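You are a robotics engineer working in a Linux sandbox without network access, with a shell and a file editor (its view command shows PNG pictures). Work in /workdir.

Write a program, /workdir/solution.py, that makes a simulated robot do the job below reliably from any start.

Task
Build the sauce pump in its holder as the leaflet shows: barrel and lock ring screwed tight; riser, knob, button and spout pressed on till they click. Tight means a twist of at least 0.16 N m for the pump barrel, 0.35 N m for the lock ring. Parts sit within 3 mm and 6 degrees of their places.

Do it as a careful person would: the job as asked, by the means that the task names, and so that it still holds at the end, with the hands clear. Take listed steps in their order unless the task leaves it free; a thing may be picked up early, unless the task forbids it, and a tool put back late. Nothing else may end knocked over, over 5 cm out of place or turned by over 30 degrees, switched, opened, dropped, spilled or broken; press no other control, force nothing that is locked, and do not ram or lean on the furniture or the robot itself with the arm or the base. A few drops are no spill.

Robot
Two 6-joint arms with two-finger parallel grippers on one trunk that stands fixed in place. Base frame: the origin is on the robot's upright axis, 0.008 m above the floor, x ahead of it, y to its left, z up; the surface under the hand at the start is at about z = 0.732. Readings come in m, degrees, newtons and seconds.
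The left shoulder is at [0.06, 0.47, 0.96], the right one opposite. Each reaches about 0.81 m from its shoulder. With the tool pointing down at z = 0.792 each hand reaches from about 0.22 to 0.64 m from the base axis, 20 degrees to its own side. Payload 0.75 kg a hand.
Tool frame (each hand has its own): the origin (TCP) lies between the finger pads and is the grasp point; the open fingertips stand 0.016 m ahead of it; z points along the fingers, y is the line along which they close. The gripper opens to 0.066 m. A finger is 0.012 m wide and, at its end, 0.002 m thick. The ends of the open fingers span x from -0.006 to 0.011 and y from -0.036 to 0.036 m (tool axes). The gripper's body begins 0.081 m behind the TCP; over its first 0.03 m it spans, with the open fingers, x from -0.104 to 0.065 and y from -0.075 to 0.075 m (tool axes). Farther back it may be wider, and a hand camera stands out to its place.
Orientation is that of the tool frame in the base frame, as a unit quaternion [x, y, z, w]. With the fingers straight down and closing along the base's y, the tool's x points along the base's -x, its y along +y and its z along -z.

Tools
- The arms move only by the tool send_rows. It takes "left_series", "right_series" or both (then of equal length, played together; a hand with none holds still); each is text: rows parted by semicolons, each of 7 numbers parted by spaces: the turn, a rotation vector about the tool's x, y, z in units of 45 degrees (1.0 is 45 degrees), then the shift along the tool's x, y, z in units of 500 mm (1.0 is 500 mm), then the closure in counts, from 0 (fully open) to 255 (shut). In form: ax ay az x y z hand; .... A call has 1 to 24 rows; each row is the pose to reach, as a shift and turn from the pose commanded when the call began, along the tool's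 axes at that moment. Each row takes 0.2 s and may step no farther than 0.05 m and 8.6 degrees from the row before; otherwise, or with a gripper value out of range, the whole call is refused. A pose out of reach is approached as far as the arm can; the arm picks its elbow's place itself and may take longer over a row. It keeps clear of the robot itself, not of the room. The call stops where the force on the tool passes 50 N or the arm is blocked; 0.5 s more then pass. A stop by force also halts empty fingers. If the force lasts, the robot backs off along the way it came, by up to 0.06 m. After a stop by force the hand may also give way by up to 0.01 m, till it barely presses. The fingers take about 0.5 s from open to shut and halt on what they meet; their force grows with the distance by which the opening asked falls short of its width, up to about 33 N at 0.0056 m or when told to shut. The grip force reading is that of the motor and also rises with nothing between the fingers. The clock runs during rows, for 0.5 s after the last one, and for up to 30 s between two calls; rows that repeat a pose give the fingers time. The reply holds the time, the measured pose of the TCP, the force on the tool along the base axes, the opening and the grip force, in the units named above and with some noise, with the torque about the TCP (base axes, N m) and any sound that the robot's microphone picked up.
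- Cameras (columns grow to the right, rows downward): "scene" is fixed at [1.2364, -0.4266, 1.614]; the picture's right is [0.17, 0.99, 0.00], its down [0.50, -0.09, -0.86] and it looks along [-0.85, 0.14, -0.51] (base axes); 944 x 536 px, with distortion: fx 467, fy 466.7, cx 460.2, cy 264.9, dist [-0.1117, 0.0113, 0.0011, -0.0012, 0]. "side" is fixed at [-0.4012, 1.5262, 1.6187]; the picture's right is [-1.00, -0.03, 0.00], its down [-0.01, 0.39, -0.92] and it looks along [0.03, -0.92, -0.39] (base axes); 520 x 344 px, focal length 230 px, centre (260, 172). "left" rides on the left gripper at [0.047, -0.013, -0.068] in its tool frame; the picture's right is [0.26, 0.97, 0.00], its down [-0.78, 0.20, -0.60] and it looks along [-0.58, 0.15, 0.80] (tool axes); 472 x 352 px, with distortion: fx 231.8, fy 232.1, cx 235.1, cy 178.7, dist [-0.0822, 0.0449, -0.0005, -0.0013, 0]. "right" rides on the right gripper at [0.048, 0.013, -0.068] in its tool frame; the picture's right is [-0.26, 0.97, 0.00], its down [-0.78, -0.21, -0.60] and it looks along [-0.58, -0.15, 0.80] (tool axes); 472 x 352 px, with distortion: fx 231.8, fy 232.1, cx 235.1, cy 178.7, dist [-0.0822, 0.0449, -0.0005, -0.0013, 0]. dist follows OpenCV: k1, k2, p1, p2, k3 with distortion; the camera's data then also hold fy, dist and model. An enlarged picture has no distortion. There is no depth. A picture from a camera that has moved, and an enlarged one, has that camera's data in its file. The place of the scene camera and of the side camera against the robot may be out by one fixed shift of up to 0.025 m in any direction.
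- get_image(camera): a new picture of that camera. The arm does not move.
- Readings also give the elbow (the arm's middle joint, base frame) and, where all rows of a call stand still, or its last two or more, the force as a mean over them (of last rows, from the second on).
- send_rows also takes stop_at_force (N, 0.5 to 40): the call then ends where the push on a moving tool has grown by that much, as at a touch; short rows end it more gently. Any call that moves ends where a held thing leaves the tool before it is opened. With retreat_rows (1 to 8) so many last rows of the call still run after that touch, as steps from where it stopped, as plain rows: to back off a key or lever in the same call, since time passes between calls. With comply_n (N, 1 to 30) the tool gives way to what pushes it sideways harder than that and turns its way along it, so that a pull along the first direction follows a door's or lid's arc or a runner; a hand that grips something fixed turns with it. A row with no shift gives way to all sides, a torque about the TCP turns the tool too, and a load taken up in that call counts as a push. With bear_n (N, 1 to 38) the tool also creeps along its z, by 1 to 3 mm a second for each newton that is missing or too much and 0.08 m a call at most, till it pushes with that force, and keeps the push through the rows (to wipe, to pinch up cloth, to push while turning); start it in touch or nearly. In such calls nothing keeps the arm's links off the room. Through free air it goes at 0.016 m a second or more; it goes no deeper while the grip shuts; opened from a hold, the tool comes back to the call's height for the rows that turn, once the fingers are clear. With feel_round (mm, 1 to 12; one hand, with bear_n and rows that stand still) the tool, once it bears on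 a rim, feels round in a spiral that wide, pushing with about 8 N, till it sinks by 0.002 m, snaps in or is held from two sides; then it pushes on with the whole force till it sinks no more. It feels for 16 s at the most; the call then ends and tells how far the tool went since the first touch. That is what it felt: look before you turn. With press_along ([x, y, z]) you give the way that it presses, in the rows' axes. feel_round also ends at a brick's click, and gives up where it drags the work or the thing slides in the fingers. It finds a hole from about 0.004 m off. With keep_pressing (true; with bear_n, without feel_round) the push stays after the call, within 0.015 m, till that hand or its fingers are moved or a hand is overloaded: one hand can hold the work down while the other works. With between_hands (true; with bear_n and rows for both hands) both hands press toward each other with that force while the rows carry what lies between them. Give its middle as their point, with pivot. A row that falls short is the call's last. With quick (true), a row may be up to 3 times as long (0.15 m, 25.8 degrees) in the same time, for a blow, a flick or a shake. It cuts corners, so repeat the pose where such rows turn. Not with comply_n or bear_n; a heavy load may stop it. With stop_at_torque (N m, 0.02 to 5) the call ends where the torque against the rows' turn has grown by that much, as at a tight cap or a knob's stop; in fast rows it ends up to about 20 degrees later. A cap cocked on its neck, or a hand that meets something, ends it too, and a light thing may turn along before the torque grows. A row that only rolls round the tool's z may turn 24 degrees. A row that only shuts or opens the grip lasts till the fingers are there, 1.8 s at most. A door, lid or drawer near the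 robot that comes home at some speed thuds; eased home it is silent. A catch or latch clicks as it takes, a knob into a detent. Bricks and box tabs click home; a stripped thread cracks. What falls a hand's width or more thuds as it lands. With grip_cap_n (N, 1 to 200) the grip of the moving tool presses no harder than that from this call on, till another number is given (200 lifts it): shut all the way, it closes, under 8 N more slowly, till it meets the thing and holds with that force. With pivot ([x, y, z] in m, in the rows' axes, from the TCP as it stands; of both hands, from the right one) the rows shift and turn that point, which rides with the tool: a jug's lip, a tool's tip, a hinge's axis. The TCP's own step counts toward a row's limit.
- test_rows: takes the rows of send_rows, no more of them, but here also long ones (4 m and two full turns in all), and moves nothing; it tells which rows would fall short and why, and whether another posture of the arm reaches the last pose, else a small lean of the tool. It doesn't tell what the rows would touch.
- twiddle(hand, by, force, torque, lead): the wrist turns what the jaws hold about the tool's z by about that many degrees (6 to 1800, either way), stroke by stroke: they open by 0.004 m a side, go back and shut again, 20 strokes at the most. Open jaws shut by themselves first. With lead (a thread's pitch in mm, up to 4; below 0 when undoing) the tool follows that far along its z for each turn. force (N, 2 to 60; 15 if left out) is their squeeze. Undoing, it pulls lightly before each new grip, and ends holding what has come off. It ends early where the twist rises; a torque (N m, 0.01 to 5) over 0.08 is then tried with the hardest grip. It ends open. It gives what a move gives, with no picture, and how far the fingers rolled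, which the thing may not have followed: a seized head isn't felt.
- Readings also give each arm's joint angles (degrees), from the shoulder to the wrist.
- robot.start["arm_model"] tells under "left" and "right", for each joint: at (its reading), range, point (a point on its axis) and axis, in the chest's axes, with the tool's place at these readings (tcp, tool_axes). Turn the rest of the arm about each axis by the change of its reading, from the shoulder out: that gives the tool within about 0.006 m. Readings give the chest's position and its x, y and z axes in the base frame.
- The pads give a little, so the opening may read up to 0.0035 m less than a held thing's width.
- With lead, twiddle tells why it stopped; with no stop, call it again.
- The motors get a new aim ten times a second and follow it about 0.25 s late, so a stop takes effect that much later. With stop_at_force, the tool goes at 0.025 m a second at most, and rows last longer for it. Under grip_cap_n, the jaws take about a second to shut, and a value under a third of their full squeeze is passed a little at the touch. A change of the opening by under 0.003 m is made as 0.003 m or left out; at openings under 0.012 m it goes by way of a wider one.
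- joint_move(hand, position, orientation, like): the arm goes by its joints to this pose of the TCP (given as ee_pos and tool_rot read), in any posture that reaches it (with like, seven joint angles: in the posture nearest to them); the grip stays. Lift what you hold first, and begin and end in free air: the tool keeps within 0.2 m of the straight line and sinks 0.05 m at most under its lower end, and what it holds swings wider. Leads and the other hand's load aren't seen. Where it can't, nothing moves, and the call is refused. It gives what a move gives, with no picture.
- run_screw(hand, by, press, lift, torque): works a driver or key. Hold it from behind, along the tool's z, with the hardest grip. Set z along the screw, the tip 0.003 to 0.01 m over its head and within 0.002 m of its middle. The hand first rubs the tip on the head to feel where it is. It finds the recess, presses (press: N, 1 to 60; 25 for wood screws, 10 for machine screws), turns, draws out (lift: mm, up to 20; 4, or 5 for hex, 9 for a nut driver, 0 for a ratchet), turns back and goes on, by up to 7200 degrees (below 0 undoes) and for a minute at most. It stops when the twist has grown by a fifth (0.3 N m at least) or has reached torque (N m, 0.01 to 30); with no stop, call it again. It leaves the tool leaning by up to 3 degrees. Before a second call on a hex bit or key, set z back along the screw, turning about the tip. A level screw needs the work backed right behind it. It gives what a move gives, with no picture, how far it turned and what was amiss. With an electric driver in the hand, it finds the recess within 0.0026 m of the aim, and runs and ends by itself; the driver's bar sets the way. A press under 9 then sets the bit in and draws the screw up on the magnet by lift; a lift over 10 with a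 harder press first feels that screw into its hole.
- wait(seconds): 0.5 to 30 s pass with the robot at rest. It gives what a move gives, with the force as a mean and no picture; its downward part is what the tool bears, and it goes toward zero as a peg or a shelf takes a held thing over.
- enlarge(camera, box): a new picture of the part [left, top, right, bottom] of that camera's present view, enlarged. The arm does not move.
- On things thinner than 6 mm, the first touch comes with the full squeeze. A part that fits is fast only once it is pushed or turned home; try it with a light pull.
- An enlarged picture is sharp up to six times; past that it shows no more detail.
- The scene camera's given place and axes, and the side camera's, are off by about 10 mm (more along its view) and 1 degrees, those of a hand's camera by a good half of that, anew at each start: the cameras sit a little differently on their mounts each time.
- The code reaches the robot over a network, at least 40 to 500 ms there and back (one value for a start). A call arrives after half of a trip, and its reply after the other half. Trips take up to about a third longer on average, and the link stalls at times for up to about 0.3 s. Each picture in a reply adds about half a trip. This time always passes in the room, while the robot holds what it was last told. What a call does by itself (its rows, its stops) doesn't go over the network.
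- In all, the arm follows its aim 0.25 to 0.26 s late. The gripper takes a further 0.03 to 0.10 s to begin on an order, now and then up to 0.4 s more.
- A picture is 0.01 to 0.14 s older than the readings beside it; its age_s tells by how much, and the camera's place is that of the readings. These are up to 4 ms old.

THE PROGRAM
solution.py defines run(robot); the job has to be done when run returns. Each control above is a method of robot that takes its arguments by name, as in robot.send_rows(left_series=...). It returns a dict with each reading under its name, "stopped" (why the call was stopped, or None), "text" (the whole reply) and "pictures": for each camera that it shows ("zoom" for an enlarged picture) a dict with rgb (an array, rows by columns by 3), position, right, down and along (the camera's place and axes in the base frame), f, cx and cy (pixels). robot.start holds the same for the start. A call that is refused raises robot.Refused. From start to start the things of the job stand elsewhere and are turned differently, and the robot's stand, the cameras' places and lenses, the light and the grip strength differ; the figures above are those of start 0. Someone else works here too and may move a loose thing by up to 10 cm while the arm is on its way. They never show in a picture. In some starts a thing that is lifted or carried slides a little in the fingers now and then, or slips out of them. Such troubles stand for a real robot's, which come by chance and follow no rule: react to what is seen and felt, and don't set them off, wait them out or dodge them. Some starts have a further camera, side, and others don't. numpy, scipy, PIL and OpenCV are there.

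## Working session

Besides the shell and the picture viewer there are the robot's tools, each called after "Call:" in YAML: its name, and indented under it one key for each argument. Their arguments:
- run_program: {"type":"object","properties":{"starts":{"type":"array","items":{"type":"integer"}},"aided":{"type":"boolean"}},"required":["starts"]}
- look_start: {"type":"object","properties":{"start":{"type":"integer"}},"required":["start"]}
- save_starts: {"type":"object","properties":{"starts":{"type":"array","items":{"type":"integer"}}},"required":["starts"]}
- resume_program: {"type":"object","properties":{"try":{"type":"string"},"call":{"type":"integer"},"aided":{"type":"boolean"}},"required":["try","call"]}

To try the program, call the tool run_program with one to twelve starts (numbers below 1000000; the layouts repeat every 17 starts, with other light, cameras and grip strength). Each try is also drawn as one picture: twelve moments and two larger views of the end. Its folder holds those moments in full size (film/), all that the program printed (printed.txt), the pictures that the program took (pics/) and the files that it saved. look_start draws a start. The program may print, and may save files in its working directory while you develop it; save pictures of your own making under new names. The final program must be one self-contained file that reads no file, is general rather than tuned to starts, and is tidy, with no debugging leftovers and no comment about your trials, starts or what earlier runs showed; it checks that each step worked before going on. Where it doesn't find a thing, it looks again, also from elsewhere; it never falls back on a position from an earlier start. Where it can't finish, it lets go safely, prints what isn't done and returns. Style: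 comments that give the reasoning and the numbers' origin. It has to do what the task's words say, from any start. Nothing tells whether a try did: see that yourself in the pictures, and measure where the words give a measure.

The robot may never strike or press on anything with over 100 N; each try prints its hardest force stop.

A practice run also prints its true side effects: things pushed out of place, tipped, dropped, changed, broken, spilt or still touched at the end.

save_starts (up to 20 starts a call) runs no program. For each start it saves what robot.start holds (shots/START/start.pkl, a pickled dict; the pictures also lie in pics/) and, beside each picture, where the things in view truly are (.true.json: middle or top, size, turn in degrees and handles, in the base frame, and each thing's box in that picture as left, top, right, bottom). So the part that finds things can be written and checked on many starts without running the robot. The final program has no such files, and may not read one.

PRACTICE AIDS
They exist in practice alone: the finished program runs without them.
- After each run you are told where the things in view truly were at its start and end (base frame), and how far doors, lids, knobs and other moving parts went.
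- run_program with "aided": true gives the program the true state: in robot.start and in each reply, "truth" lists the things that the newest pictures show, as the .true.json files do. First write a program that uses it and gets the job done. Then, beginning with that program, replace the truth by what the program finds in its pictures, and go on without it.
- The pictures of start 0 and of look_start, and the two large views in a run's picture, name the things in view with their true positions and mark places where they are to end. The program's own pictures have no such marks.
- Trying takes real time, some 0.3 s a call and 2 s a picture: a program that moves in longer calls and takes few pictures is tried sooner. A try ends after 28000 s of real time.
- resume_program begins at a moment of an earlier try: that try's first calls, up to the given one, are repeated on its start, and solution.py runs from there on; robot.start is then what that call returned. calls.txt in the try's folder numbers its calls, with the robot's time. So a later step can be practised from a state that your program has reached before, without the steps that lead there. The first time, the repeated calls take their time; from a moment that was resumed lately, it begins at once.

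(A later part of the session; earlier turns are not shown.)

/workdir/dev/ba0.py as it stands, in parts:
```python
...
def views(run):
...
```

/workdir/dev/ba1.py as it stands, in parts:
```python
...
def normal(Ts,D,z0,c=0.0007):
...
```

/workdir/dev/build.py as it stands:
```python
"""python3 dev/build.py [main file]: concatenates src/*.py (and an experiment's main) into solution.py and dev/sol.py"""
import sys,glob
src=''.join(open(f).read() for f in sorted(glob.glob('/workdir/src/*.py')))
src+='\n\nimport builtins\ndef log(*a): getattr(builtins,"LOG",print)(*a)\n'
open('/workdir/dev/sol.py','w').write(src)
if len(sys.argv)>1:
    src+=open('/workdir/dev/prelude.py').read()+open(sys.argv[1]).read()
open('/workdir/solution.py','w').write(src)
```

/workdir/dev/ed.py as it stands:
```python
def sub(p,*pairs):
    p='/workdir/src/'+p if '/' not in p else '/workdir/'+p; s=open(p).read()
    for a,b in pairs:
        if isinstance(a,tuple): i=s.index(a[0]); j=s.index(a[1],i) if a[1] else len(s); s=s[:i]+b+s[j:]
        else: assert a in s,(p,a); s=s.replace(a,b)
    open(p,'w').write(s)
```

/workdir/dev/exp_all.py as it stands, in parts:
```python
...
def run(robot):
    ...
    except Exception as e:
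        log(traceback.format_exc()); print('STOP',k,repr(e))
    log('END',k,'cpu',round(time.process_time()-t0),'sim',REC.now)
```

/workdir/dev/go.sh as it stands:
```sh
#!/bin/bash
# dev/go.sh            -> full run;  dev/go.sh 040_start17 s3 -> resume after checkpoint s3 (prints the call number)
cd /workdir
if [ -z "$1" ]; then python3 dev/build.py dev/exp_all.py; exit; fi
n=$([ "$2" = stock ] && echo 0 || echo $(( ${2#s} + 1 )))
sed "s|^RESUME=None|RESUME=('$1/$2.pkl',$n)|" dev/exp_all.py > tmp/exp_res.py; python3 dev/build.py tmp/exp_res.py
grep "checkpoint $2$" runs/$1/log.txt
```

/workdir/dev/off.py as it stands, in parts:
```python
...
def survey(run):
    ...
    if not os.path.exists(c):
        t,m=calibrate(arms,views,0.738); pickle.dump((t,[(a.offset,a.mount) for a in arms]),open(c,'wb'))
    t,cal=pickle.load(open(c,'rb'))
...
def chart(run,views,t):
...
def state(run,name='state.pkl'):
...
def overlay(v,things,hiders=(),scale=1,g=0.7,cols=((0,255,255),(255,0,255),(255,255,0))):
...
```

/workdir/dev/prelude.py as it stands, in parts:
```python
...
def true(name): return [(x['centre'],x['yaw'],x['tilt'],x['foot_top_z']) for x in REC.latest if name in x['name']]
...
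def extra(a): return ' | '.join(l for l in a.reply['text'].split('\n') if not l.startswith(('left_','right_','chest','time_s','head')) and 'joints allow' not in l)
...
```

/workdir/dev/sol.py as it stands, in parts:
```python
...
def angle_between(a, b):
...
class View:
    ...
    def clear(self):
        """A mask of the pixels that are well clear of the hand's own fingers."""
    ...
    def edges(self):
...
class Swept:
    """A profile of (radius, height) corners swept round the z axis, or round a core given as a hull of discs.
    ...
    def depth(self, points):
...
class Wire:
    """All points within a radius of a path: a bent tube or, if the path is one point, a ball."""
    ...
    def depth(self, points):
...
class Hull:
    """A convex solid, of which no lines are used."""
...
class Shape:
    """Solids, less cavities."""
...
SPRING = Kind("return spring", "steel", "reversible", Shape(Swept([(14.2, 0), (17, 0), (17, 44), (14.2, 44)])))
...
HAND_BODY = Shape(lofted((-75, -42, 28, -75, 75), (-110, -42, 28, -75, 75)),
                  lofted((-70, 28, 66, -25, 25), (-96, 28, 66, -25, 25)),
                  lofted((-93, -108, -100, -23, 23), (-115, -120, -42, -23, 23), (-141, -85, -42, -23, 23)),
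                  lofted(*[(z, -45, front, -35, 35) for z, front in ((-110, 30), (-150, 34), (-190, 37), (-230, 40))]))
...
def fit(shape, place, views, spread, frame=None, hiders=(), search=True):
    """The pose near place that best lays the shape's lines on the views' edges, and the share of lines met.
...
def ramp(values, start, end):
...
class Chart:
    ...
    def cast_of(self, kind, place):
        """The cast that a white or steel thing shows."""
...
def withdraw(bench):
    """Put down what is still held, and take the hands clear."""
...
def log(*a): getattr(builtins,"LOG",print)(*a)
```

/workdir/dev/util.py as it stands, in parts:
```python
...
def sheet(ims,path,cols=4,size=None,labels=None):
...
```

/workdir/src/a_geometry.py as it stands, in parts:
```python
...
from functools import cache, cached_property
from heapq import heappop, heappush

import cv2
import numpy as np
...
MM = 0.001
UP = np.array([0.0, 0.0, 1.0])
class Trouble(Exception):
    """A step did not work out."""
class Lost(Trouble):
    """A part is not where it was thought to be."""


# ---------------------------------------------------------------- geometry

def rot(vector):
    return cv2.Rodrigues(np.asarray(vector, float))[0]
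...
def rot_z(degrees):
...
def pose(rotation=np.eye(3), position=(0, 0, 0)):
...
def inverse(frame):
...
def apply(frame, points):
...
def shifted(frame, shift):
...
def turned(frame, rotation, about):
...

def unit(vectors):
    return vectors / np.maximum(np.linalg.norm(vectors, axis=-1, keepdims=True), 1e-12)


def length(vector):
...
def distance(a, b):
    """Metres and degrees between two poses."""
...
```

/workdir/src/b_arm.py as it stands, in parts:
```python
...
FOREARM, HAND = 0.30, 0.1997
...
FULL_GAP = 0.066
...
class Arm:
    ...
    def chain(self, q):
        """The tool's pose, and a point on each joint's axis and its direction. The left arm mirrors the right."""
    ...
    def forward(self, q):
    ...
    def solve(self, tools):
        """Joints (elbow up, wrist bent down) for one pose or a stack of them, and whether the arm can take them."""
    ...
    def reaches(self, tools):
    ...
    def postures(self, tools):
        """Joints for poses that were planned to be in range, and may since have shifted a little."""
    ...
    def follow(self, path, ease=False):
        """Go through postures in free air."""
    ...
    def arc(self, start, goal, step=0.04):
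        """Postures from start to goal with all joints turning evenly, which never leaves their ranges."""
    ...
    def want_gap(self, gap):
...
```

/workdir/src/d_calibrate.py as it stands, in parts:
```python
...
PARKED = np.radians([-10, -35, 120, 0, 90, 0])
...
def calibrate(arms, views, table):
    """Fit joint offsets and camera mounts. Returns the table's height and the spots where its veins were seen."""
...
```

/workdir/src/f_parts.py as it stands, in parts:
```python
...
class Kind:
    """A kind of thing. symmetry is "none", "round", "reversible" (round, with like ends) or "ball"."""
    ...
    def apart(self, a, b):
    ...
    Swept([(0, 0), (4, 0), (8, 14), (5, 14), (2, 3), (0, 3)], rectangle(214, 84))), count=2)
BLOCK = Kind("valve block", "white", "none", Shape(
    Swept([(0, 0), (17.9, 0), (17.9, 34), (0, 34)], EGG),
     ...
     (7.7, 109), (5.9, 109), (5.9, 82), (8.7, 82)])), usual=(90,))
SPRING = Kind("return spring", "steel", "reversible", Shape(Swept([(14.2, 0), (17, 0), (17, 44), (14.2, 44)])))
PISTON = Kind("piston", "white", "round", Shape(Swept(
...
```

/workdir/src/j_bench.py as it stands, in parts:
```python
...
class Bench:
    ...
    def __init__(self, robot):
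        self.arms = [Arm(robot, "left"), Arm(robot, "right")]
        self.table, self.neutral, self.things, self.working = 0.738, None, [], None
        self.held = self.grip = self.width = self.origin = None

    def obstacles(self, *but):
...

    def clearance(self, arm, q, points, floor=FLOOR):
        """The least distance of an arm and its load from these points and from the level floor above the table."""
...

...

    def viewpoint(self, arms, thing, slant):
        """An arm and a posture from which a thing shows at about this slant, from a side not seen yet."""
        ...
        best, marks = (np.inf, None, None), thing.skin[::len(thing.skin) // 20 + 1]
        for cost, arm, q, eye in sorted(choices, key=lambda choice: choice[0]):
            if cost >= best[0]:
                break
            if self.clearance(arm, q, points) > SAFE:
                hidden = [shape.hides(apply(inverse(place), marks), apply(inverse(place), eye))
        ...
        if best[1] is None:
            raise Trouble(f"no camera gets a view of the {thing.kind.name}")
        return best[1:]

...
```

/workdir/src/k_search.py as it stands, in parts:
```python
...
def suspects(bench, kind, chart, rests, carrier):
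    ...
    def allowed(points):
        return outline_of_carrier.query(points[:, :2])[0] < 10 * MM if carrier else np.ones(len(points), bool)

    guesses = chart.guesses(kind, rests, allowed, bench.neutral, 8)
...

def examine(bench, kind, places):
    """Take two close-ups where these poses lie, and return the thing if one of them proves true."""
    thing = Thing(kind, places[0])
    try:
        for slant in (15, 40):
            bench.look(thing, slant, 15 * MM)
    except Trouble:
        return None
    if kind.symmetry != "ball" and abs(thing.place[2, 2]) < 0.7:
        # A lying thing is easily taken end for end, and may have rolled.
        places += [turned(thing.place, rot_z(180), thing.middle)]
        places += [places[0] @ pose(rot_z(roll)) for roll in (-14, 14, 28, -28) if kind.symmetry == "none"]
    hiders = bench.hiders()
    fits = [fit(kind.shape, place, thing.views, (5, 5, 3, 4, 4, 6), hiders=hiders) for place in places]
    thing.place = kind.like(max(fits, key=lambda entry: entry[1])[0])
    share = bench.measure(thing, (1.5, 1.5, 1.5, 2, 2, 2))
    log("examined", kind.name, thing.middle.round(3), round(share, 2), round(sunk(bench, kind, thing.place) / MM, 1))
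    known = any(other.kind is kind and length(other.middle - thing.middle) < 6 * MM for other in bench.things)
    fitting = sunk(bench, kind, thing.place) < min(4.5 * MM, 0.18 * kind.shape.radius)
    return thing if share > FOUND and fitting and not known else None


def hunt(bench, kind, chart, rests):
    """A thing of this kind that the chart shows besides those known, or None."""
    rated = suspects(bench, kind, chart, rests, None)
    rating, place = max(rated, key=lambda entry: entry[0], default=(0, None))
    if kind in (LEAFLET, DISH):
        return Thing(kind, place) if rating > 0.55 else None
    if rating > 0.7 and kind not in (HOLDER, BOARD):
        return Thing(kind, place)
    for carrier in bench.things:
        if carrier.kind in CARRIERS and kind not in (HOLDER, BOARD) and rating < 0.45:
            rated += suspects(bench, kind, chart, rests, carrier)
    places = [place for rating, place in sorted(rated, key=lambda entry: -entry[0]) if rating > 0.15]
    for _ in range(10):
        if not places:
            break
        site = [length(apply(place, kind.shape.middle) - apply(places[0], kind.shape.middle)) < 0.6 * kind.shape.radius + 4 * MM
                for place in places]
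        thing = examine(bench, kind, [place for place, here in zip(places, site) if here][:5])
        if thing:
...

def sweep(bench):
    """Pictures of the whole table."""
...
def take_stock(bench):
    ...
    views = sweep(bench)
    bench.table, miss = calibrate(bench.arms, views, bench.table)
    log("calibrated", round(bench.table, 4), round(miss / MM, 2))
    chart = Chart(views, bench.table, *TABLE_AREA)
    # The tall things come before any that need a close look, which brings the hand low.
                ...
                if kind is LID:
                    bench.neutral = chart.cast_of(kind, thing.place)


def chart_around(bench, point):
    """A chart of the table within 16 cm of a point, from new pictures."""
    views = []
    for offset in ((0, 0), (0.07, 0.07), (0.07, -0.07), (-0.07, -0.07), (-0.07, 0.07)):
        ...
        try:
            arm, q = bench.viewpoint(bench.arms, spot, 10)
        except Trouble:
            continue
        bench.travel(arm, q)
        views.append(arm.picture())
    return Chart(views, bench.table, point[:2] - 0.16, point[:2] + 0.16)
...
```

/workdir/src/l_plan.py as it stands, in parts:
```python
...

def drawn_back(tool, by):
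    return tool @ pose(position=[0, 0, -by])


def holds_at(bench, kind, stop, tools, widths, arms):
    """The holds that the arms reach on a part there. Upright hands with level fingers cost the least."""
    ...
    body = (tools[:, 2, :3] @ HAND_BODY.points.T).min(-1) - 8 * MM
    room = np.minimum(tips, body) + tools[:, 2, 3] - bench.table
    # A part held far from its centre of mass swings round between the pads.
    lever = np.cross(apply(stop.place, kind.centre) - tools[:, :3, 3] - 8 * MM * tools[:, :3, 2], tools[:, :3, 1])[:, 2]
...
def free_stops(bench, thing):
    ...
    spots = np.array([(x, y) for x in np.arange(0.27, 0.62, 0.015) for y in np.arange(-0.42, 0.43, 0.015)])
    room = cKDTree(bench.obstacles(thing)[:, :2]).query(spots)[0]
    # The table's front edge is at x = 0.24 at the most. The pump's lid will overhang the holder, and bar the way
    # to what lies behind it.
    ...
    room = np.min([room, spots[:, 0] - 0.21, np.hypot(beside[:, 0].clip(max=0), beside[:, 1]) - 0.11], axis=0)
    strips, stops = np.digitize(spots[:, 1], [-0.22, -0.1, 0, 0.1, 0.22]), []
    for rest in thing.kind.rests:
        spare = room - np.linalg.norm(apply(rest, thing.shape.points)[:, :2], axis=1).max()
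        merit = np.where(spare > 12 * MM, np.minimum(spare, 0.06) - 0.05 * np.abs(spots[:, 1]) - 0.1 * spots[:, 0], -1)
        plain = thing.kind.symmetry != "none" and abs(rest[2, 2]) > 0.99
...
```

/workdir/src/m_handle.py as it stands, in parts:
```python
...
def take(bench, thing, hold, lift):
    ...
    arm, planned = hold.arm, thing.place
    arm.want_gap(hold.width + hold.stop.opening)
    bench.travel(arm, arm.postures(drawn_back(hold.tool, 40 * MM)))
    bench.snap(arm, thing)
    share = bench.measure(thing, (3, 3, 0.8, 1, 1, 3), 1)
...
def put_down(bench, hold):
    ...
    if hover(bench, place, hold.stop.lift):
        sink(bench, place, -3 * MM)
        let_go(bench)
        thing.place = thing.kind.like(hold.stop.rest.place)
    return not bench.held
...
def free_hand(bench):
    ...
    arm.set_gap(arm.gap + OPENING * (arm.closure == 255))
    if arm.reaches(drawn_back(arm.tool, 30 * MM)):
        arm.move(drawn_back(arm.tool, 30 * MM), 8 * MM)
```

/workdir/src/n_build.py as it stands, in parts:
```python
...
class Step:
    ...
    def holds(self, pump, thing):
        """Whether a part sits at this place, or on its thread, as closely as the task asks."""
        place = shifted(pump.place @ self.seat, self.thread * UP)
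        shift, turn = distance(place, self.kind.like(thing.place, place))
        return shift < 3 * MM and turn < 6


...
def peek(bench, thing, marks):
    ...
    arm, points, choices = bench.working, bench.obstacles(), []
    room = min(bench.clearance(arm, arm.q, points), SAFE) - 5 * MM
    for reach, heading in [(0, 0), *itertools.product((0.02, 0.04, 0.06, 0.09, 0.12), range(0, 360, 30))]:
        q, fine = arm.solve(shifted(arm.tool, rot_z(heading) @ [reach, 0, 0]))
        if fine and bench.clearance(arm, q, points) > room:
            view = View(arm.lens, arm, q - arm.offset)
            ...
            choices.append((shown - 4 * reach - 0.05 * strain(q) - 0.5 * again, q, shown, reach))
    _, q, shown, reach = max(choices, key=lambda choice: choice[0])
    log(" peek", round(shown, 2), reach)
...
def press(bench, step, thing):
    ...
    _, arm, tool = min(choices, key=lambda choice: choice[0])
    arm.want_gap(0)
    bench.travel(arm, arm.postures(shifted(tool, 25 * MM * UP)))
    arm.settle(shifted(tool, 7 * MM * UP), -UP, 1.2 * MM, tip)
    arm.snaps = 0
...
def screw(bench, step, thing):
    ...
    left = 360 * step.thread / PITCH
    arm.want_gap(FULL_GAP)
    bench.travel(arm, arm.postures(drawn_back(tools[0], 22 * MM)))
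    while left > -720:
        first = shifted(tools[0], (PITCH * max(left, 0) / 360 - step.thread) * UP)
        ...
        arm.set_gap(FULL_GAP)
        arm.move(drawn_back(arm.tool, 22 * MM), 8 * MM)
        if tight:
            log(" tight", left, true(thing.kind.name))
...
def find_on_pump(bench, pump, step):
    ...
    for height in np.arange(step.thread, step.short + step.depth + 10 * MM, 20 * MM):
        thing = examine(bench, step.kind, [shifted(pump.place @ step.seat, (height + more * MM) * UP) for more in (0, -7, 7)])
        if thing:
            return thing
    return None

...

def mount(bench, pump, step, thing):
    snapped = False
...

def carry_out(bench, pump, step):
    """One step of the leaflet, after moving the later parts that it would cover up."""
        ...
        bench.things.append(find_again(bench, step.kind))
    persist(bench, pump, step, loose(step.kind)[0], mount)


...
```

View /workdir/tmp/top.png

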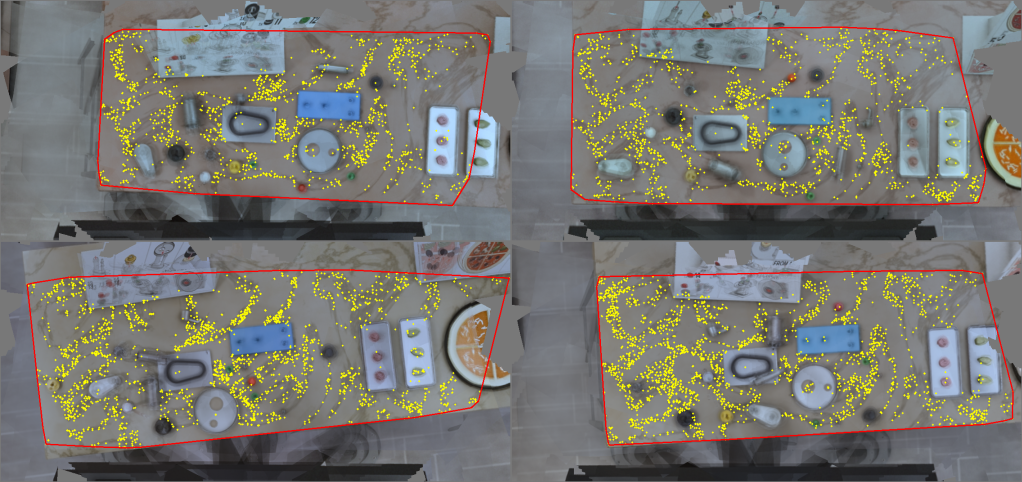

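```bash
cd /workdir && cat > tmp/e2.py <<'EOF'
import sys; sys.path.insert(0,'dev')
from ed import sub
sub('f_parts.py',('''BLOCK = Kind(''','''# A recipe card stands behind the dishes, where the cameras get no full view. Its corner of the table is kept clear.
RECIPE_CORNER = Kind("recipe card", None, "none", Shape(Hull(list(itertools.product((190, 450), (-450, -130), (0, 280))))))
BLOCK = Kind('''))
sub('j_bench.py',
('''        self.table, self.neutral, self.things, self.working = 0.738, None, [], None
        self.held = self.grip = self.width = self.origin = None
''','''        self.table, self.edges, self.neutral, self.things, self.working = 0.738, None, None, [], None
        self.held = self.grip = self.width = self.origin = None

    def margin(self, points):
        """How far points lie within the table's edges."""
        return -(points[..., :2] @ self.edges[:, :2].T + self.edges[:, 2]).max(-1)
'''),
(('    def clearance(self','    def viewpoint('),'''    def clearance(self, arm, q, points, gap=None):
        """The least distances of an arm and its load from these points and from the level floor above the table."""
        tool, joints, _ = arm.chain(q)
        local, gap = apply(inverse(tool), points), arm.gap if gap is None else gap
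        local = local[np.linalg.norm(local + [0, 0, 0.06], axis=1) < 0.26]
        corners = np.vstack([hand_corners(gap), HAND_BODY.points])
        forearm = joints[3] - joints[2]
        high = points[points[:, 2] > joints[3, 2] - 0.1] - joints[2]
        high -= np.outer(np.clip(high @ forearm / FOREARM ** 2, 0, 1), forearm)
        gaps = [*hand_clearance(local, gap), np.linalg.norm(high, axis=1).min(initial=1) - 45 * MM]
        if self.held and arm is self.working:
            shape = self.held.shape
            corners = np.vstack([corners, apply(self.grip, shape.skin)])
            local = apply(inverse(self.grip), local)
            gaps.append(shape.depth(local[np.linalg.norm(local - shape.middle, axis=1) < shape.radius + SAFE]).min(initial=1))
        return np.array([min(gaps), (corners @ tool[2, :3]).min() + tool[2, 3] - self.table - FLOOR])

    def climb(self, arm, q, back, height):
        """Postures from q back along the fingers, then up to a height; toward the shoulder if the reach needs it."""
        path = [q]
        for by in np.arange(0.025, back + 0.01, 0.025):
            posture, fine = arm.solve(drawn_back(arm.forward(q), by))
            if not fine:
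                break
            path.append(posture)
        for _ in range(20):
            tool = arm.forward(path[-1])
            rise, inward = min(self.table + height - tool[2, 3], 0.03), unit((arm.shoulder - tool[:3, 3]) * [1, 1, 0])
            if rise < 3 * MM:
                break
            choices, fine = arm.solve([shifted(tool, rise * UP + pull * inward) for pull in np.arange(0, 0.05, 0.005)])
            fine &= np.abs(choices - path[-1]).max(1) < 0.5
            path.append(choices[fine.argmax()] if fine.any() else path[-1] - [0, rise / 0.5, 0, 0, 0, 0])
        return path

    def travel(self, arm, goal, gap=None):
        """Go to a posture by the lowest way that is free. The fingers take a new gap once they have climbed clear."""
        if self.working not in (None, arm):
            self.travel(self.working, PARKED)
        self.working, points = arm, self.obstacles()
        ends = [(q, width, self.clearance(arm, q, points, width) - 3 * MM, arm.forward(q)[:3, 3])
                for q, width in ((arm.q, None), (goal, gap))]

        @cache
        def lack(q, width):
            # Near its ends the way may be as tight as they are.
            needed = np.min([room + np.array([0.25, 0.5]) * length(arm.forward(q)[:3, 3] - end)
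                             for _, _, room, end in ends], axis=0).clip(max=SAFE)
            return max(*(needed - self.clearance(arm, q, points, width)) / needed.clip(4 * MM), 0)

        def rated(path, width):
            return max(lack(tuple(q), width) for q in path), path

        best = (0.7, None, None)
        for height in (0, 0.08, 0.11, 0.14, 0.18, 0.22, 0.27, 0.33, 0.4):
            up, down = (min((rated(self.climb(arm, q, back, height), width) for back in (0, 0.05, 0.1)), key=itemgetter(0))
                        for q, width, _, _ in ends)
            across = rated([up[1][-1], *arm.arc(up[1][-1], down[1][-1], 0.03)], gap)
            best = min(best, (max(up[0], across[0], down[0]), up[1][1:], across[1][1:] + down[1][-2::-1]), key=itemgetter(0))
            if best[0] == 0:
                break
        if best[0]: log(" travel lack", round(best[0], 2))
        _, up, rest = best
        if rest is None:
            raise Trouble("there is no free way for the arm")
        if gap is not None:
            if up:
                arm.follow(up)
            arm.want_gap(gap)
        arm.follow(rest if gap is not None else up + rest)

'''),
('''            if self.clearance(arm, q, points) > SAFE:''','''            if self.clearance(arm, q, points).min() > SAFE:'''),
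('sorted(choices, key=lambda choice: choice[0])','sorted(choices, key=itemgetter(0))'),
('key=lambda choice: choice[0])','key=itemgetter(0))'))
sub('a_geometry.py',('from heapq import heappop, heappush\n','from heapq import heappop, heappush\nfrom operator import itemgetter\n'),
('''def unit(vectors):''','''def drawn_back(tool, by):
    return tool @ pose(position=[0, 0, -by])


def unit(vectors):'''))
sub('l_plan.py',('''def drawn_back(tool, by):
    return tool @ pose(position=[0, 0, -by])


''',''),
('''    room = np.minimum(tips, body) + tools[:, 2, 3] - bench.table
''','''    room = np.minimum(tips, body) + tools[:, 2, 3] - min(bench.table, apply(stop.place, kind.shape.points)[:, 2].min())
'''),
(("    # The table's front edge is at","    strips, stops ="),'''    # The pump's lid will overhang the holder, and bar the way to what lies behind it.
    beside = spots - next(other for other in bench.things if other.kind is HOLDER).middle[:2]
    room = np.min([room, bench.margin(spots) - 0.03, np.hypot(beside[:, 0].clip(max=0), beside[:, 1]) - 0.11], axis=0)
'''),
('''- 0.05 * np.abs(spots[:, 1]) - 0.1 * spots[:, 0], -1)''','''- np.abs(spots - [0.38, 0]) @ [0.1, 0.05], -1)'''))
sub('k_search.py',
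('''        return outline_of_carrier.query(points[:, :2])[0] < 10 * MM if carrier else np.ones(len(points), bool)
''','''        return outline_of_carrier.query(points[:, :2])[0] < 10 * MM if carrier else bench.margin(points) > -0.05
'''),
(('def examine(','def sweep('),'''def examine(bench, kind, places):
    """Take two close-ups where these poses lie. Returns how well the best of them proves true, and that thing."""
    def merit(place, share):
        # The table's height is known to 2 mm, and the shapes overlap by up to 1 mm where they touch.
        overlap = sunk(bench, kind, place) - 1 * MM - 2 * MM * (apply(place, kind.shape.points)[:, 2].min() < bench.table)
        return share * ramp(overlap, min(8 * MM, 0.4 * kind.shape.radius), 0)

    thing = Thing(kind, places[0])
    try:
        for slant in (15, 40):
            bench.look(thing, slant, 15 * MM)
    except Unseen:
        return 0, None
    if kind.symmetry != "ball" and abs(thing.place[2, 2]) < 0.7:
        # A lying thing is easily taken end for end, and may have rolled.
        places += [turned(thing.place, rot_z(180), thing.middle)]
        places += [places[0] @ pose(rot_z(roll)) for roll in (-14, 14, -28, 28, -45, 45) if kind.symmetry == "none"]
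    hiders = bench.hiders()
    fits = [fit(kind.shape, place, thing.views, (5, 5, 3, 4, 4, 6), hiders=hiders) for place in places]
    thing.place = kind.like(max(fits, key=lambda entry: merit(*entry))[0])
    share = bench.measure(thing, (1.5, 1.5, 1.5, 2, 2, 2))
    log("examined", kind.name, thing.middle.round(3), round(share, 2), round(sunk(bench, kind, thing.place) / MM, 1), round(merit(thing.place, share), 2))
    known = any(other.kind is kind and length(other.middle - thing.middle) < 6 * MM for other in bench.things)
    return merit(thing.place, share) * (not known), thing


def hunt(bench, kind, chart, rests):
    """A thing of this kind that the chart shows besides those known, or None."""
    rated = suspects(bench, kind, chart, rests, None)
    rating, place = max(rated, key=itemgetter(0), default=(0, None))
    if kind in (LEAFLET, DISH):
        return Thing(kind, place) if rating > 0.55 else None
    if rating > 0.7 and kind not in (HOLDER, BOARD):
        return Thing(kind, place)
    for carrier in bench.things:
        if carrier.kind in CARRIERS and kind not in (HOLDER, BOARD) and rating < 0.45:
            rated += suspects(bench, kind, chart, rests, carrier)
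    places = [place for rating, place in sorted(rated, key=itemgetter(0), reverse=True) if rating > 0.15]
    best = (FOUND, None)
    for count in range(10):
        # A middling fit counts only if the next few sites do no better.
        if not places or best[1] and best[0] > FOUND + 0.15 - 0.04 * count:
            break
        site = [length(apply(place, kind.shape.middle) - apply(places[0], kind.shape.middle)) < 0.6 * kind.shape.radius + 4 * MM
                for place in places]
        best = max(best, examine(bench, kind, [place for place, here in zip(places, site) if here][:5]), key=itemgetter(0))
        places = [place for place, here in zip(places, site) if not here]
    return best[1]


'''),
('''    bench.table, miss = calibrate(bench.arms, views, bench.table)
    log("calibrated", round(bench.table, 4), round(miss / MM, 2))
''','''    bench.table, veins = calibrate(bench.arms, views, bench.table)
    bench.edges = ConvexHull(veins).equations
    log("calibrated", round(bench.table, 4), len(veins))
'''),
('''                    bench.neutral = chart.cast_of(kind, thing.place)
''','''                    bench.neutral = chart.cast_of(kind, thing.place)
        dishes = [thing.place for thing in bench.things if thing.kind is kind is DISH]
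        if dishes:
            nearest = max(dishes, key=lambda place: place[1, 3])
            bench.things.append(Thing(RECIPE_CORNER, nearest @ pose(rot_z(180 * (nearest[0, 0] < 0)))))
'''),
('''        try:
            arm, q = bench.viewpoint(bench.arms, spot, 10)
        except Trouble:
            continue
''','''        try:
            arm, q = bench.viewpoint(bench.arms, spot, 10)
        except Unseen:
            continue
'''))
sub('j_bench.py',('raise Trouble(f"no camera gets','raise Unseen(f"no camera gets'))
sub('a_geometry.py',('''    """A part is not where it was thought to be."""
''','''    """A part is not where it was thought to be."""


class Unseen(Trouble):
    """A spot is out of the cameras' reach."""
'''))
sub('m_handle.py',('''    arm.want_gap(hold.width + hold.stop.opening)
    bench.travel(arm, arm.postures(drawn_back(hold.tool, 40 * MM)))
''','''    bench.travel(arm, arm.postures(drawn_back(hold.tool, 40 * MM)), min(hold.width + hold.stop.opening, FULL_GAP))
'''),
('''        sink(bench, place, -3 * MM)
        let_go(bench)
''','''        if sink(bench, place, -3 * MM) > 6 * MM:
            bench.working.move(shifted(bench.working.tool, 20 * MM * UP), 10 * MM)
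            bench.shunned.append(place[:2, 3])
            raise Trouble("it does not come down to the table")
        let_go(bench)
'''),
('''    if arm.reaches(drawn_back(arm.tool, 30 * MM)):
        arm.move(drawn_back(arm.tool, 30 * MM), 8 * MM)
''','''    if arm.reaches(drawn_back(arm.tool, 40 * MM)):
        arm.move(drawn_back(arm.tool, 40 * MM), 8 * MM)
'''))
sub('j_bench.py',('''        self.table, self.edges, self.neutral, self.things, self.working = 0.738, None, None, [], None
''','''        self.table, self.things, self.shunned = 0.738, [], []
        self.edges = self.neutral = self.working = None
'''))
sub('l_plan.py',('room = cKDTree(bench.obstacles(thing)[:, :2]).query(spots)[0]','room = cKDTree(np.vstack([bench.obstacles(thing)[:, :2], *bench.shunned])).query(spots)[0]'))
sub('n_build.py',
('''    room = min(bench.clearance(arm, arm.q, points), SAFE) - 5 * MM
''','''    room = bench.clearance(arm, arm.q, points).clip(max=SAFE) - 5 * MM
'''),
('if fine and bench.clearance(arm, q, points) > room:','if not reach or fine and np.all(bench.clearance(arm, q, points) > room):'),
('''    arm.want_gap(0)
    bench.travel(arm, arm.postures(shifted(tool, 25 * MM * UP)))
''','''    bench.travel(arm, arm.postures(shifted(tool, 25 * MM * UP)), 0)
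'''),
('''    arm.want_gap(FULL_GAP)
    bench.travel(arm, arm.postures(drawn_back(tools[0], 22 * MM)))
''','''    bench.travel(arm, arm.postures(drawn_back(tools[0], 45 * MM)), FULL_GAP)
'''),
('''        arm.move(drawn_back(arm.tool, 22 * MM), 8 * MM)
''','''        arm.move(drawn_back(arm.tool, (45 if tight else 22) * MM), 8 * MM)
'''),
('''        """Whether a part sits at this place, or on its thread, as closely as the task asks."""
        place = shifted(pump.place @ self.seat, self.thread * UP)
        shift, turn = distance(place, self.kind.like(thing.place, place))
        return shift < 3 * MM and turn < 6
''','''        """Whether a part sits at this place, or on its thread, as closely as the cameras can tell."""
        place = shifted(pump.place @ self.seat, self.thread * UP)
        found = self.kind.like(thing.place, place)
        shift = apply(found, thing.shape.middle) - apply(place, thing.shape.middle)
        return length(shift[:2]) < 5 * MM and abs(shift[2]) < 4 * MM and distance(place, found)[1] < 6
'''),
(('def mount(','def carry_out('),'''def set_in(bench, pump, step, thing):
    """Get a part to its place. Returns whether it was heard to snap in."""
    if not bench.held and step.holds(pump, thing):
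        return False
    snapped = insert(bench, pump, step, thing)
    confirm(bench, pump, step, thing)
    return snapped


def fasten(bench, pump, step, thing):
    """Screw or press on a part that is in place. It is not taken off again, as the valve block would come along."""
    for tries_left in reversed(range(3)):
        thing.place = shifted(pump.place @ step.seat, step.thread * UP)
        try:
            return (screw if step.torque else press)(bench, step, thing)
        except Trouble as trouble:
            print(f"{thing.kind.name}: {trouble}")
            log("TROUBLE", trouble, true(thing.kind.name), extra(bench.working))
            free_hand(bench)
            if not tries_left:
                raise
        check_pump(bench, pump)


def check_pump(bench, pump):
    """Look whether the valve block still sits in its holder."""
    block = pump.part(BLOCK)
    bench.look(block, 45)
    place, share = fit(block.shape, block.place, block.views[-1:], (2, 2, 1, 1, 1, 1), hiders=bench.hiders(block))
    if share < FOUND or BLOCK.apart(place, block.place) > 6 * MM:
        raise Trouble("the valve block has left its holder")


'''),
('''    persist(bench, pump, step, loose(step.kind)[0], mount)
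''','''    thing = loose(step.kind)[0]
    snapped = persist(bench, pump, step, thing, set_in)
    if step.torque or step.snaps and not snapped:
        fasten(bench, pump, step, thing)
    thing.place = pump.place @ step.seat
    pump.parts.append(thing)
'''),
('''        thing = examine(bench, step.kind, [shifted(pump.place @ step.seat, (height + more * MM) * UP) for more in (0, -7, 7)])
        if thing:
            return thing
''','''        merit, thing = examine(bench, step.kind, [shifted(pump.place @ step.seat, (height + more * MM) * UP) for more in (0, -7, 7)])
        if merit > FOUND:
            return thing
'''),
('key=lambda choice: choice[0]','key=itemgetter(0)'))
EOF
python3 tmp/e2.py && sed -i 's/t,m=calibrate(arms,views,0.738)/t,m=calibrate(arms,views,0.738)/' dev/off.py && dev/go.sh && python3 -c "import sys; sys.path.insert(0,'dev'); import sol"
```

```text
(no output)
```

```bash
cd /workdir && grep -h "return spring" runs/041*/log.txt runs/01[45]*/log.txt runs/03*/log.txt 2>/dev/null | cut -c1-200 | head -30; cat tmp/v.py dev/util.py dev/dims2.py
```

```text
[82] examined return spring [0.39 0.1  0.77] 0.35 3.5
[82] stock return spring [0.39 0.1  0.77]
[88] examined return spring [0.6  0.2  0.76] 0.42 3.4
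[88] stock return spring [0.6  0.2  0.76]
[90] examined return spring [0.54 0.41 0.76] 0.37 1.8
[90] stock return spring [0.54 0.41 0.76]
[86] examined return spring [0.41 0.38 0.75] 0.41 3.2
[86] stock return spring [0.41 0.38 0.75]
[286] plan return spring 1.6
[295] plan return spring 1.3
import sys; sys.path.insert(0,'dev')
import rec,glob,cv2,numpy as np
"""tmp/v.py out run:idx run:idx ... (idx among pictures, negative from the end)"""
ims=[]; cache={}
for a in sys.argv[2:]:
    run,i=a.split(':')
    if run not in cache: cache[run]=[p['rgb'] for n,k,r in rec.load(glob.glob(f'/workdir/runs/{run}*')[0])[1:] for p in (r.get('pictures') or {}).values()]
    ims.append(cv2.resize(cache[run][int(i)],(472,352)))
while len(ims)%3 and len(ims)>3: ims.append(ims[0]*0)
im=np.vstack([np.hstack(ims[i:i+3]) for i in range(0,len(ims),3)])
cv2.imwrite(sys.argv[1],(255*(im[...,::-1]/255.)**.75).astype(np.uint8))
import cv2, numpy as np
def sheet(ims,path,cols=4,size=None,labels=None):
    size=size or ims[0].shape[1::-1]; ims=[cv2.resize(np.ascontiguousarray(i),size,interpolation=cv2.INTER_AREA) for i in ims]
    if labels:
        for i,l in zip(ims,labels): cv2.putText(i,str(l),(4,16),0,0.5,(255,255,0),1,cv2.LINE_AA)
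    ims+=[ims[0]*0]*(-len(ims)%cols)
    cv2.imwrite(path,np.vstack([np.hstack(ims[k:k+cols]) for k in range(0,len(ims),cols)])[...,::-1])
def gam(im,g=0.7): return (255*(im/255.)**g).astype(np.uint8)
"""joint Gauss-Newton of a shape's dims and its poses over several groups of views"""
import sys; sys.path.insert(0,'/workdir/dev')
from off import *
def tune(make,p,groups,fixed='',sig=(1,.7,.5,.4,.3,.25,.25,.25),prior=1.5):
    """groups: [(place,[views],[start place per view])]"""
    keys=[k for k in p if k not in fixed.split()]; p=dict(p); p0=dict(p); nk=len(keys)
    P=[g[0] for g in groups]; V=[(i,v) for i,g in enumerate(groups) for v in g[1]]; n=nk+6*len(P)+2*len(V)
    play=np.zeros((len(V),2)); sh=make(**p); j=0
    for i,g in enumerate(groups):
        for v,Q in zip(g[1],g[2]): play[j]=(v.project(apply(Q,sh.middle))-v.project(apply(P[i],sh.middle)))*length(v.eye-P[i][:3,3])/v.focal[0]/MM; j+=1
    for s in sig:
        sh=make(**p); alt=[make(**{**p,k:p[k]+.2}) for k in keys]; A=np.zeros((n,n)); B=np.zeros(n); met=[]
        for j,(i,v) in enumerate(V):
            F=pose(position=apply(P[i],sh.middle)); mv=lambda c:F@pose(rot(np.radians(c[3:])),c[:3]*MM)@inverse(F)
            S=Sighting(v,sh,P[i],[mv(.01*e) for e in np.eye(6)],()); eye=apply(inverse(P[i]),v.eye); J=np.zeros((len(S.points),n))
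            for k,a in enumerate(alt):
                pts,tg=a.lines(eye,.15*MM); d,ix=cKDTree(pts).query(S.points)
                J[:,k]=((v.project(apply(P[i],pts[ix]))-S.pixels)*S.across).sum(1)/.2*(d<.4*MM)
            S.pixels+=play[j]*MM/S.pixel
            J[:,nk+6*i:nk+6*i+6]=np.einsum('pak,pa->pk',S.slopes,S.across); o=nk+6*len(P)+2*j; J[:,o:o+2]=S.across*MM/S.pixel
            sg=max(s*MM/S.pixel,.9); off,su=S.edges_near(3*sg); ch=su*np.exp(-.5*(off/sg)**2); tot=ch.sum(1); w=min(1,100/len(tot))/sg**2/(tot+.15)
            A+=J.T@(J*(w*tot)[:,None]); B+=J.T@(w*(ch*off).sum(1)); met.append(ch.max(1).mean())
        pr=np.r_[np.full(nk,prior),np.full(6*len(P),10),np.full(2*len(V),.7)]; x0=np.r_[[p[k]-p0[k] for k in keys],np.zeros(6*len(P)),play.ravel()]
        d=1.2*np.linalg.solve(A+np.diag(pr**-2),B-x0/pr**2)
        for k,e in zip(keys,d): p[k]+=e
        for i in range(len(P)):
            F=pose(position=apply(P[i],sh.middle)); c=d[nk+6*i:nk+6*i+6]; P[i]=F@pose(rot(np.radians(c[3:])),c[:3]*MM)@inverse(F)@P[i]
        play+=d[nk+6*len(P):].reshape(-1,2)
    print(' '.join(f'{k}={x:.1f}' for k,x in p.items()),'| met',np.round(met,2),'play',np.abs(play).max(1).round(1))
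    return p,P,play
```

```bash
cd /workdir && cat > tmp/sp.py <<'EOF'
import sys; sys.path.insert(0,'dev')
from off import *
np.set_printoptions(precision=4,suppress=True)
ims=[]
for s in (35,36,37,38):
    S=state(f'runs/041_start{s}','stock.pkl') if os.path.exists(f'runs/041_start{s}/stock.pkl') else None
    if not S: continue
    b=S['b']; t=[t for t in b.things if t.kind is SPRING][0]
    print(s,b.table,t.place[:3,3],[ (x['centre'],x.get('size'),x['foot_top_z']) for x in S['truth'] if 'spring' in x['name']])
    ims+=[overlay(v,[(t.shape,t.place)]) for v in t.views]
sheet(ims[:6],'tmp/a.png',3)
EOF
python3 tmp/sp.py
```

```text
35 0.7458620172719139 [0.3889 0.1026 0.7432] [([0.385, 0.104, 0.769], [0.034, 0.034, 0.045], [0.746, 0.791])]
36 0.7428942522509565 [0.6015 0.2049 0.7398] [([0.595, 0.205, 0.764], [0.034, 0.034, 0.045], [0.742, 0.787])]
37 0.7386445264307967 [0.5356 0.4102 0.7371] [([0.533, 0.414, 0.762], [0.034, 0.034, 0.045], [0.74, 0.785])]
38 0.7323541353263686 [0.4146 0.3829 0.73  ] [([0.417, 0.382, 0.755], [0.034, 0.034, 0.045], [0.733, 0.778])]
```

View /workdir/tmp/a.png

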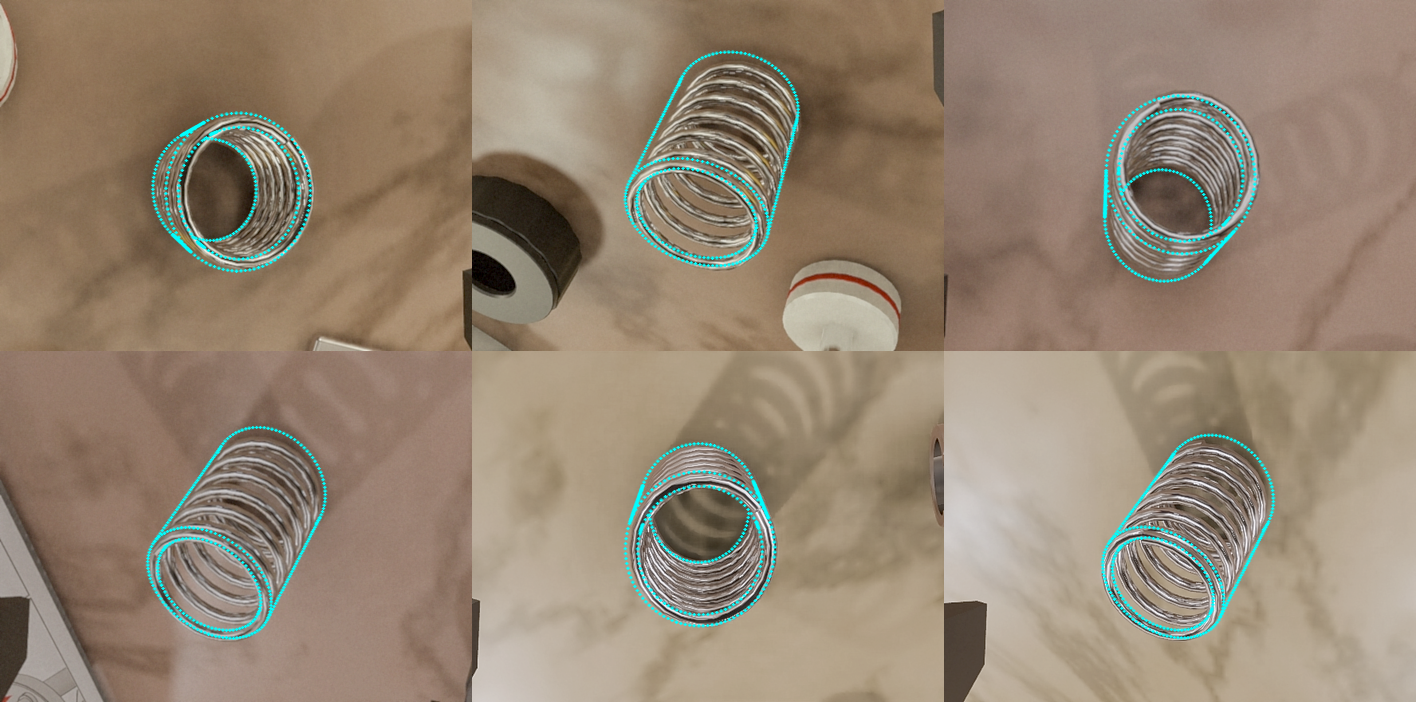

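```bash
cd /workdir && grep -l "plan return spring" runs/*/log.txt; grep -h -A12 "plan return spring 1.6" runs/03*/log.txt | grep -v settle | cut -c1-200 | head -20; cat > tmp/sp2.py <<'EOF'
import sys; sys.path.insert(0,'dev')
from off import *
np.set_printoptions(precision=1,suppress=True)
data=[]
for s in (35,36,37,38):
    b=state(f'runs/041_start{s}','stock.pkl')['b']; t=[t for t in b.things if t.kind is SPRING][0]; data.append((b.table,t))
def helix(n,R=15.6,w=1.4,H=45):
    a=np.linspace(0,1,400); return Shape(Wire(np.c_[R*np.cos(2*np.pi*n*a),R*np.sin(2*np.pi*n*a),w+(H-2*w)*a],w))
for n in (7,-7,8,-8,9,-9):
    sh=helix(n); out=[]; t0=time.time()
    for table,t in data[:2]:
        P=pose(position=[*t.place[:2,3],table])
        Q,s=max((fit(sh,P@pose(rot_z(a)),t.views,(1,1,.5,.5,.5,.01)) for a in range(0,360,60)),key=itemgetter(1))
        out.append((round(s,2),(Q[:3,3]-P[:3,3])/MM))
    print(n,out,round(time.time()-t0))
EOF
python3 tmp/sp2.py
```

```text
runs/028_start17/log.txt
runs/030_start17/log.txt
[286] plan return spring 1.6
[286] hold left lean 12 [0.58 0.17 0.77] pick [ 27.  58.  52.   9.  61. 136.]
[290]  hover 0.52 [ 1.05  1.77 -0.82] [ 0.54 -1.35 -0.  ]
[293]  gap 0.0316 0.034
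[295]  in hand 0.51 0.53 [-0.54  0.07  1.15] [-0.05 -2.79 -0.  ] 0.0316
[295] plan return spring 1.3
[295] hold left lean 13 [0.47 0.06 0.88] goal [ 42.  45.  57.   9.  69. 132.]
[297]  in hand 0.56 0.54 [ 0.61  0.27 -0.26] [ 0.07 -1.26  0.02] 0.0316
[299]  support 0.39 [-1.08 -0.91 -0.22] [-0.04  0.04 -0.  ] [([0.47, 0.057, 0.894], 140.0, 3, [0.871, 0.918])]
[304]  path (0.3 0.2 25.7 F2) (1.6 -0.8 23.7 F7) (2.7 -1.1 23.7 F11) (2.0 -1.1 23.6 F12)
7 [(0.36, array([-0.6, -0.1,  0.1])), (0.37, array([-0.2, -0.1, -0.1]))] 3
-7 [(0.34, array([-1. ,  0.1, -0.1])), (0.35, array([-0.4, -0.7, -0.4]))] 3
8 [(0.35, array([-0. , -0.3,  0. ])), (0.36, array([-0.4, -0.4,  0.1]))] 3
-8 [(0.36, array([-0.9, -0.8, -0.1])), (0.36, array([-0.3, -0.4, -0.2]))] 3
9 [(0.36, array([-0.3, -0.3,  0.2])), (0.37, array([-0.3, -0.2,  0.3]))] 3
-9 [(0.36, array([-1. , -0.9, -0.1])), (0.36, array([-0.2,  0. , -0.4]))] 3
```

```bash
cd /workdir && cat > tmp/sp2.py <<'EOF'
import sys; sys.path.insert(0,'dev')
from off import *
np.set_printoptions(precision=1,suppress=True,linewidth=200)
data=[]
for s in (35,36,37,38):
    b=state(f'runs/041_start{s}','stock.pkl')['b']; t=[t for t in b.things if t.kind is SPRING][0]; data.append((b.table,t))
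rng=np.random.default_rng(1)
for name,pr in dict(old=[(14.2,0),(17,0),(17,44),(14.2,44)],short=[(14.2,3),(17,3),(17,42),(14.2,42)],
   cham=[(15.6,0),(17,3),(17,42),(15.6,45),(14.2,42),(14.2,3)],cone=[(14.2,0),(17,3.5),(17,41.5),(14.2,45)],cone2=[(14.2,0),(16.7,4),(16.7,42),(14.2,42)],
   coils=[(14.2,0),*[(16.7,z) for z in np.linspace(4,42,8)],(14.2,42)]).items():
    sh=Shape(Swept(pr)); out=[]
    for table,t in data:
        P=pose(position=[*t.place[:2,3],table]); r=[]
        for k in range(4):
            Q,s=fit(sh,shifted(P,rng.normal(size=3)*2*MM),t.views,(5,5,3,4,4,6)); Q,s=fit(sh,Q,t.views,(1.5,1.5,1.5,2,2,2))
            r.append([s*10,*(apply(Q,[0,0,.022])-apply(P,[0,0,.022]))/MM,angle_between(Q[:3,2],UP)])
        out.append(f'{np.mean(r,0)}±{np.std(r,0)[1:4].max():.1f}')
    print(name,*out)
EOF
python3 tmp/sp2.py
```

```text
old [ 3.8 -0.7 -0.8 -3.6  2.8]±0.2 [ 3.9  0.1  0.1 -2.9  1.3]±0.6 [ 3.7  0.3 -0.2 -1.5  2.2]±0.4 [ 3.9 -1.1 -2.  -2.6  1.8]±0.9
short [ 4.  -1.  -0.4 -1.7  2.5]±0.1 [ 4.   0.2  0.1 -0.6  1. ]±0.7 [ 4.   0.9  0.7 -0.2  1.9]±1.0 [ 4.  -1.5 -2.9 -1.3  0.9]±0.1
cham [ 4.  -1.5  0.4 -2.3  1.7]±0.7 [ 3.9 -0.   0.4 -1.7  1.3]±0.4 [ 4.1  0.4  0.1 -1.   2.1]±0.6 [ 4.2 -1.2 -2.6 -1.   2. ]±0.1
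cone [ 4.  -0.7 -0.5 -2.   2. ]±0.4 [ 4.  -0.3 -0.5 -1.6  1. ]±0.3 [ 4.3  0.1 -0.5  0.4  2.6]±0.4 [ 4.2 -0.8 -1.2 -1.3  1. ]±1.0
cone2 [ 4.2 -1.2 -0.4 -1.9  1.6]±0.3 [ 4.5 -0.1  0.1 -0.5  0.2]±0.1 [ 4.5  0.4 -0.8  1.5  1.3]±0.4 [ 4.4 -0.7 -1.8 -0.1  1.3]±0.1
coils [ 3.8 -1.3 -0.5 -1.7  1.3]±0.6 [ 4.1 -0.3 -0.  -0.5  0.3]±0.7 [ 4.3  0.5 -0.7  1.1  1.4]±0.1 [ 4.3 -0.2 -1.  -2.2  0.7]±1.8
```

```bash
cd /workdir && python3 - <<'EOF'
import sys; sys.path.insert(0,'dev')
from ed import sub
sub('f_parts.py',('Swept([(14.2, 0), (17, 0), (17, 44), (14.2, 44)])','Swept([(14.2, 0), (16.7, 4), (16.7, 42), (14.2, 42)])'))
sub('dev/exp_all.py',("        log(traceback.format_exc()); print('STOP',k,repr(e))\n","""        log(traceback.format_exc()); print('STOP',k,repr(e))
        try: withdraw(b)
        except Exception as e: log(traceback.format_exc())
"""))
EOF
dev/go.sh
```

```text
(no output)
```

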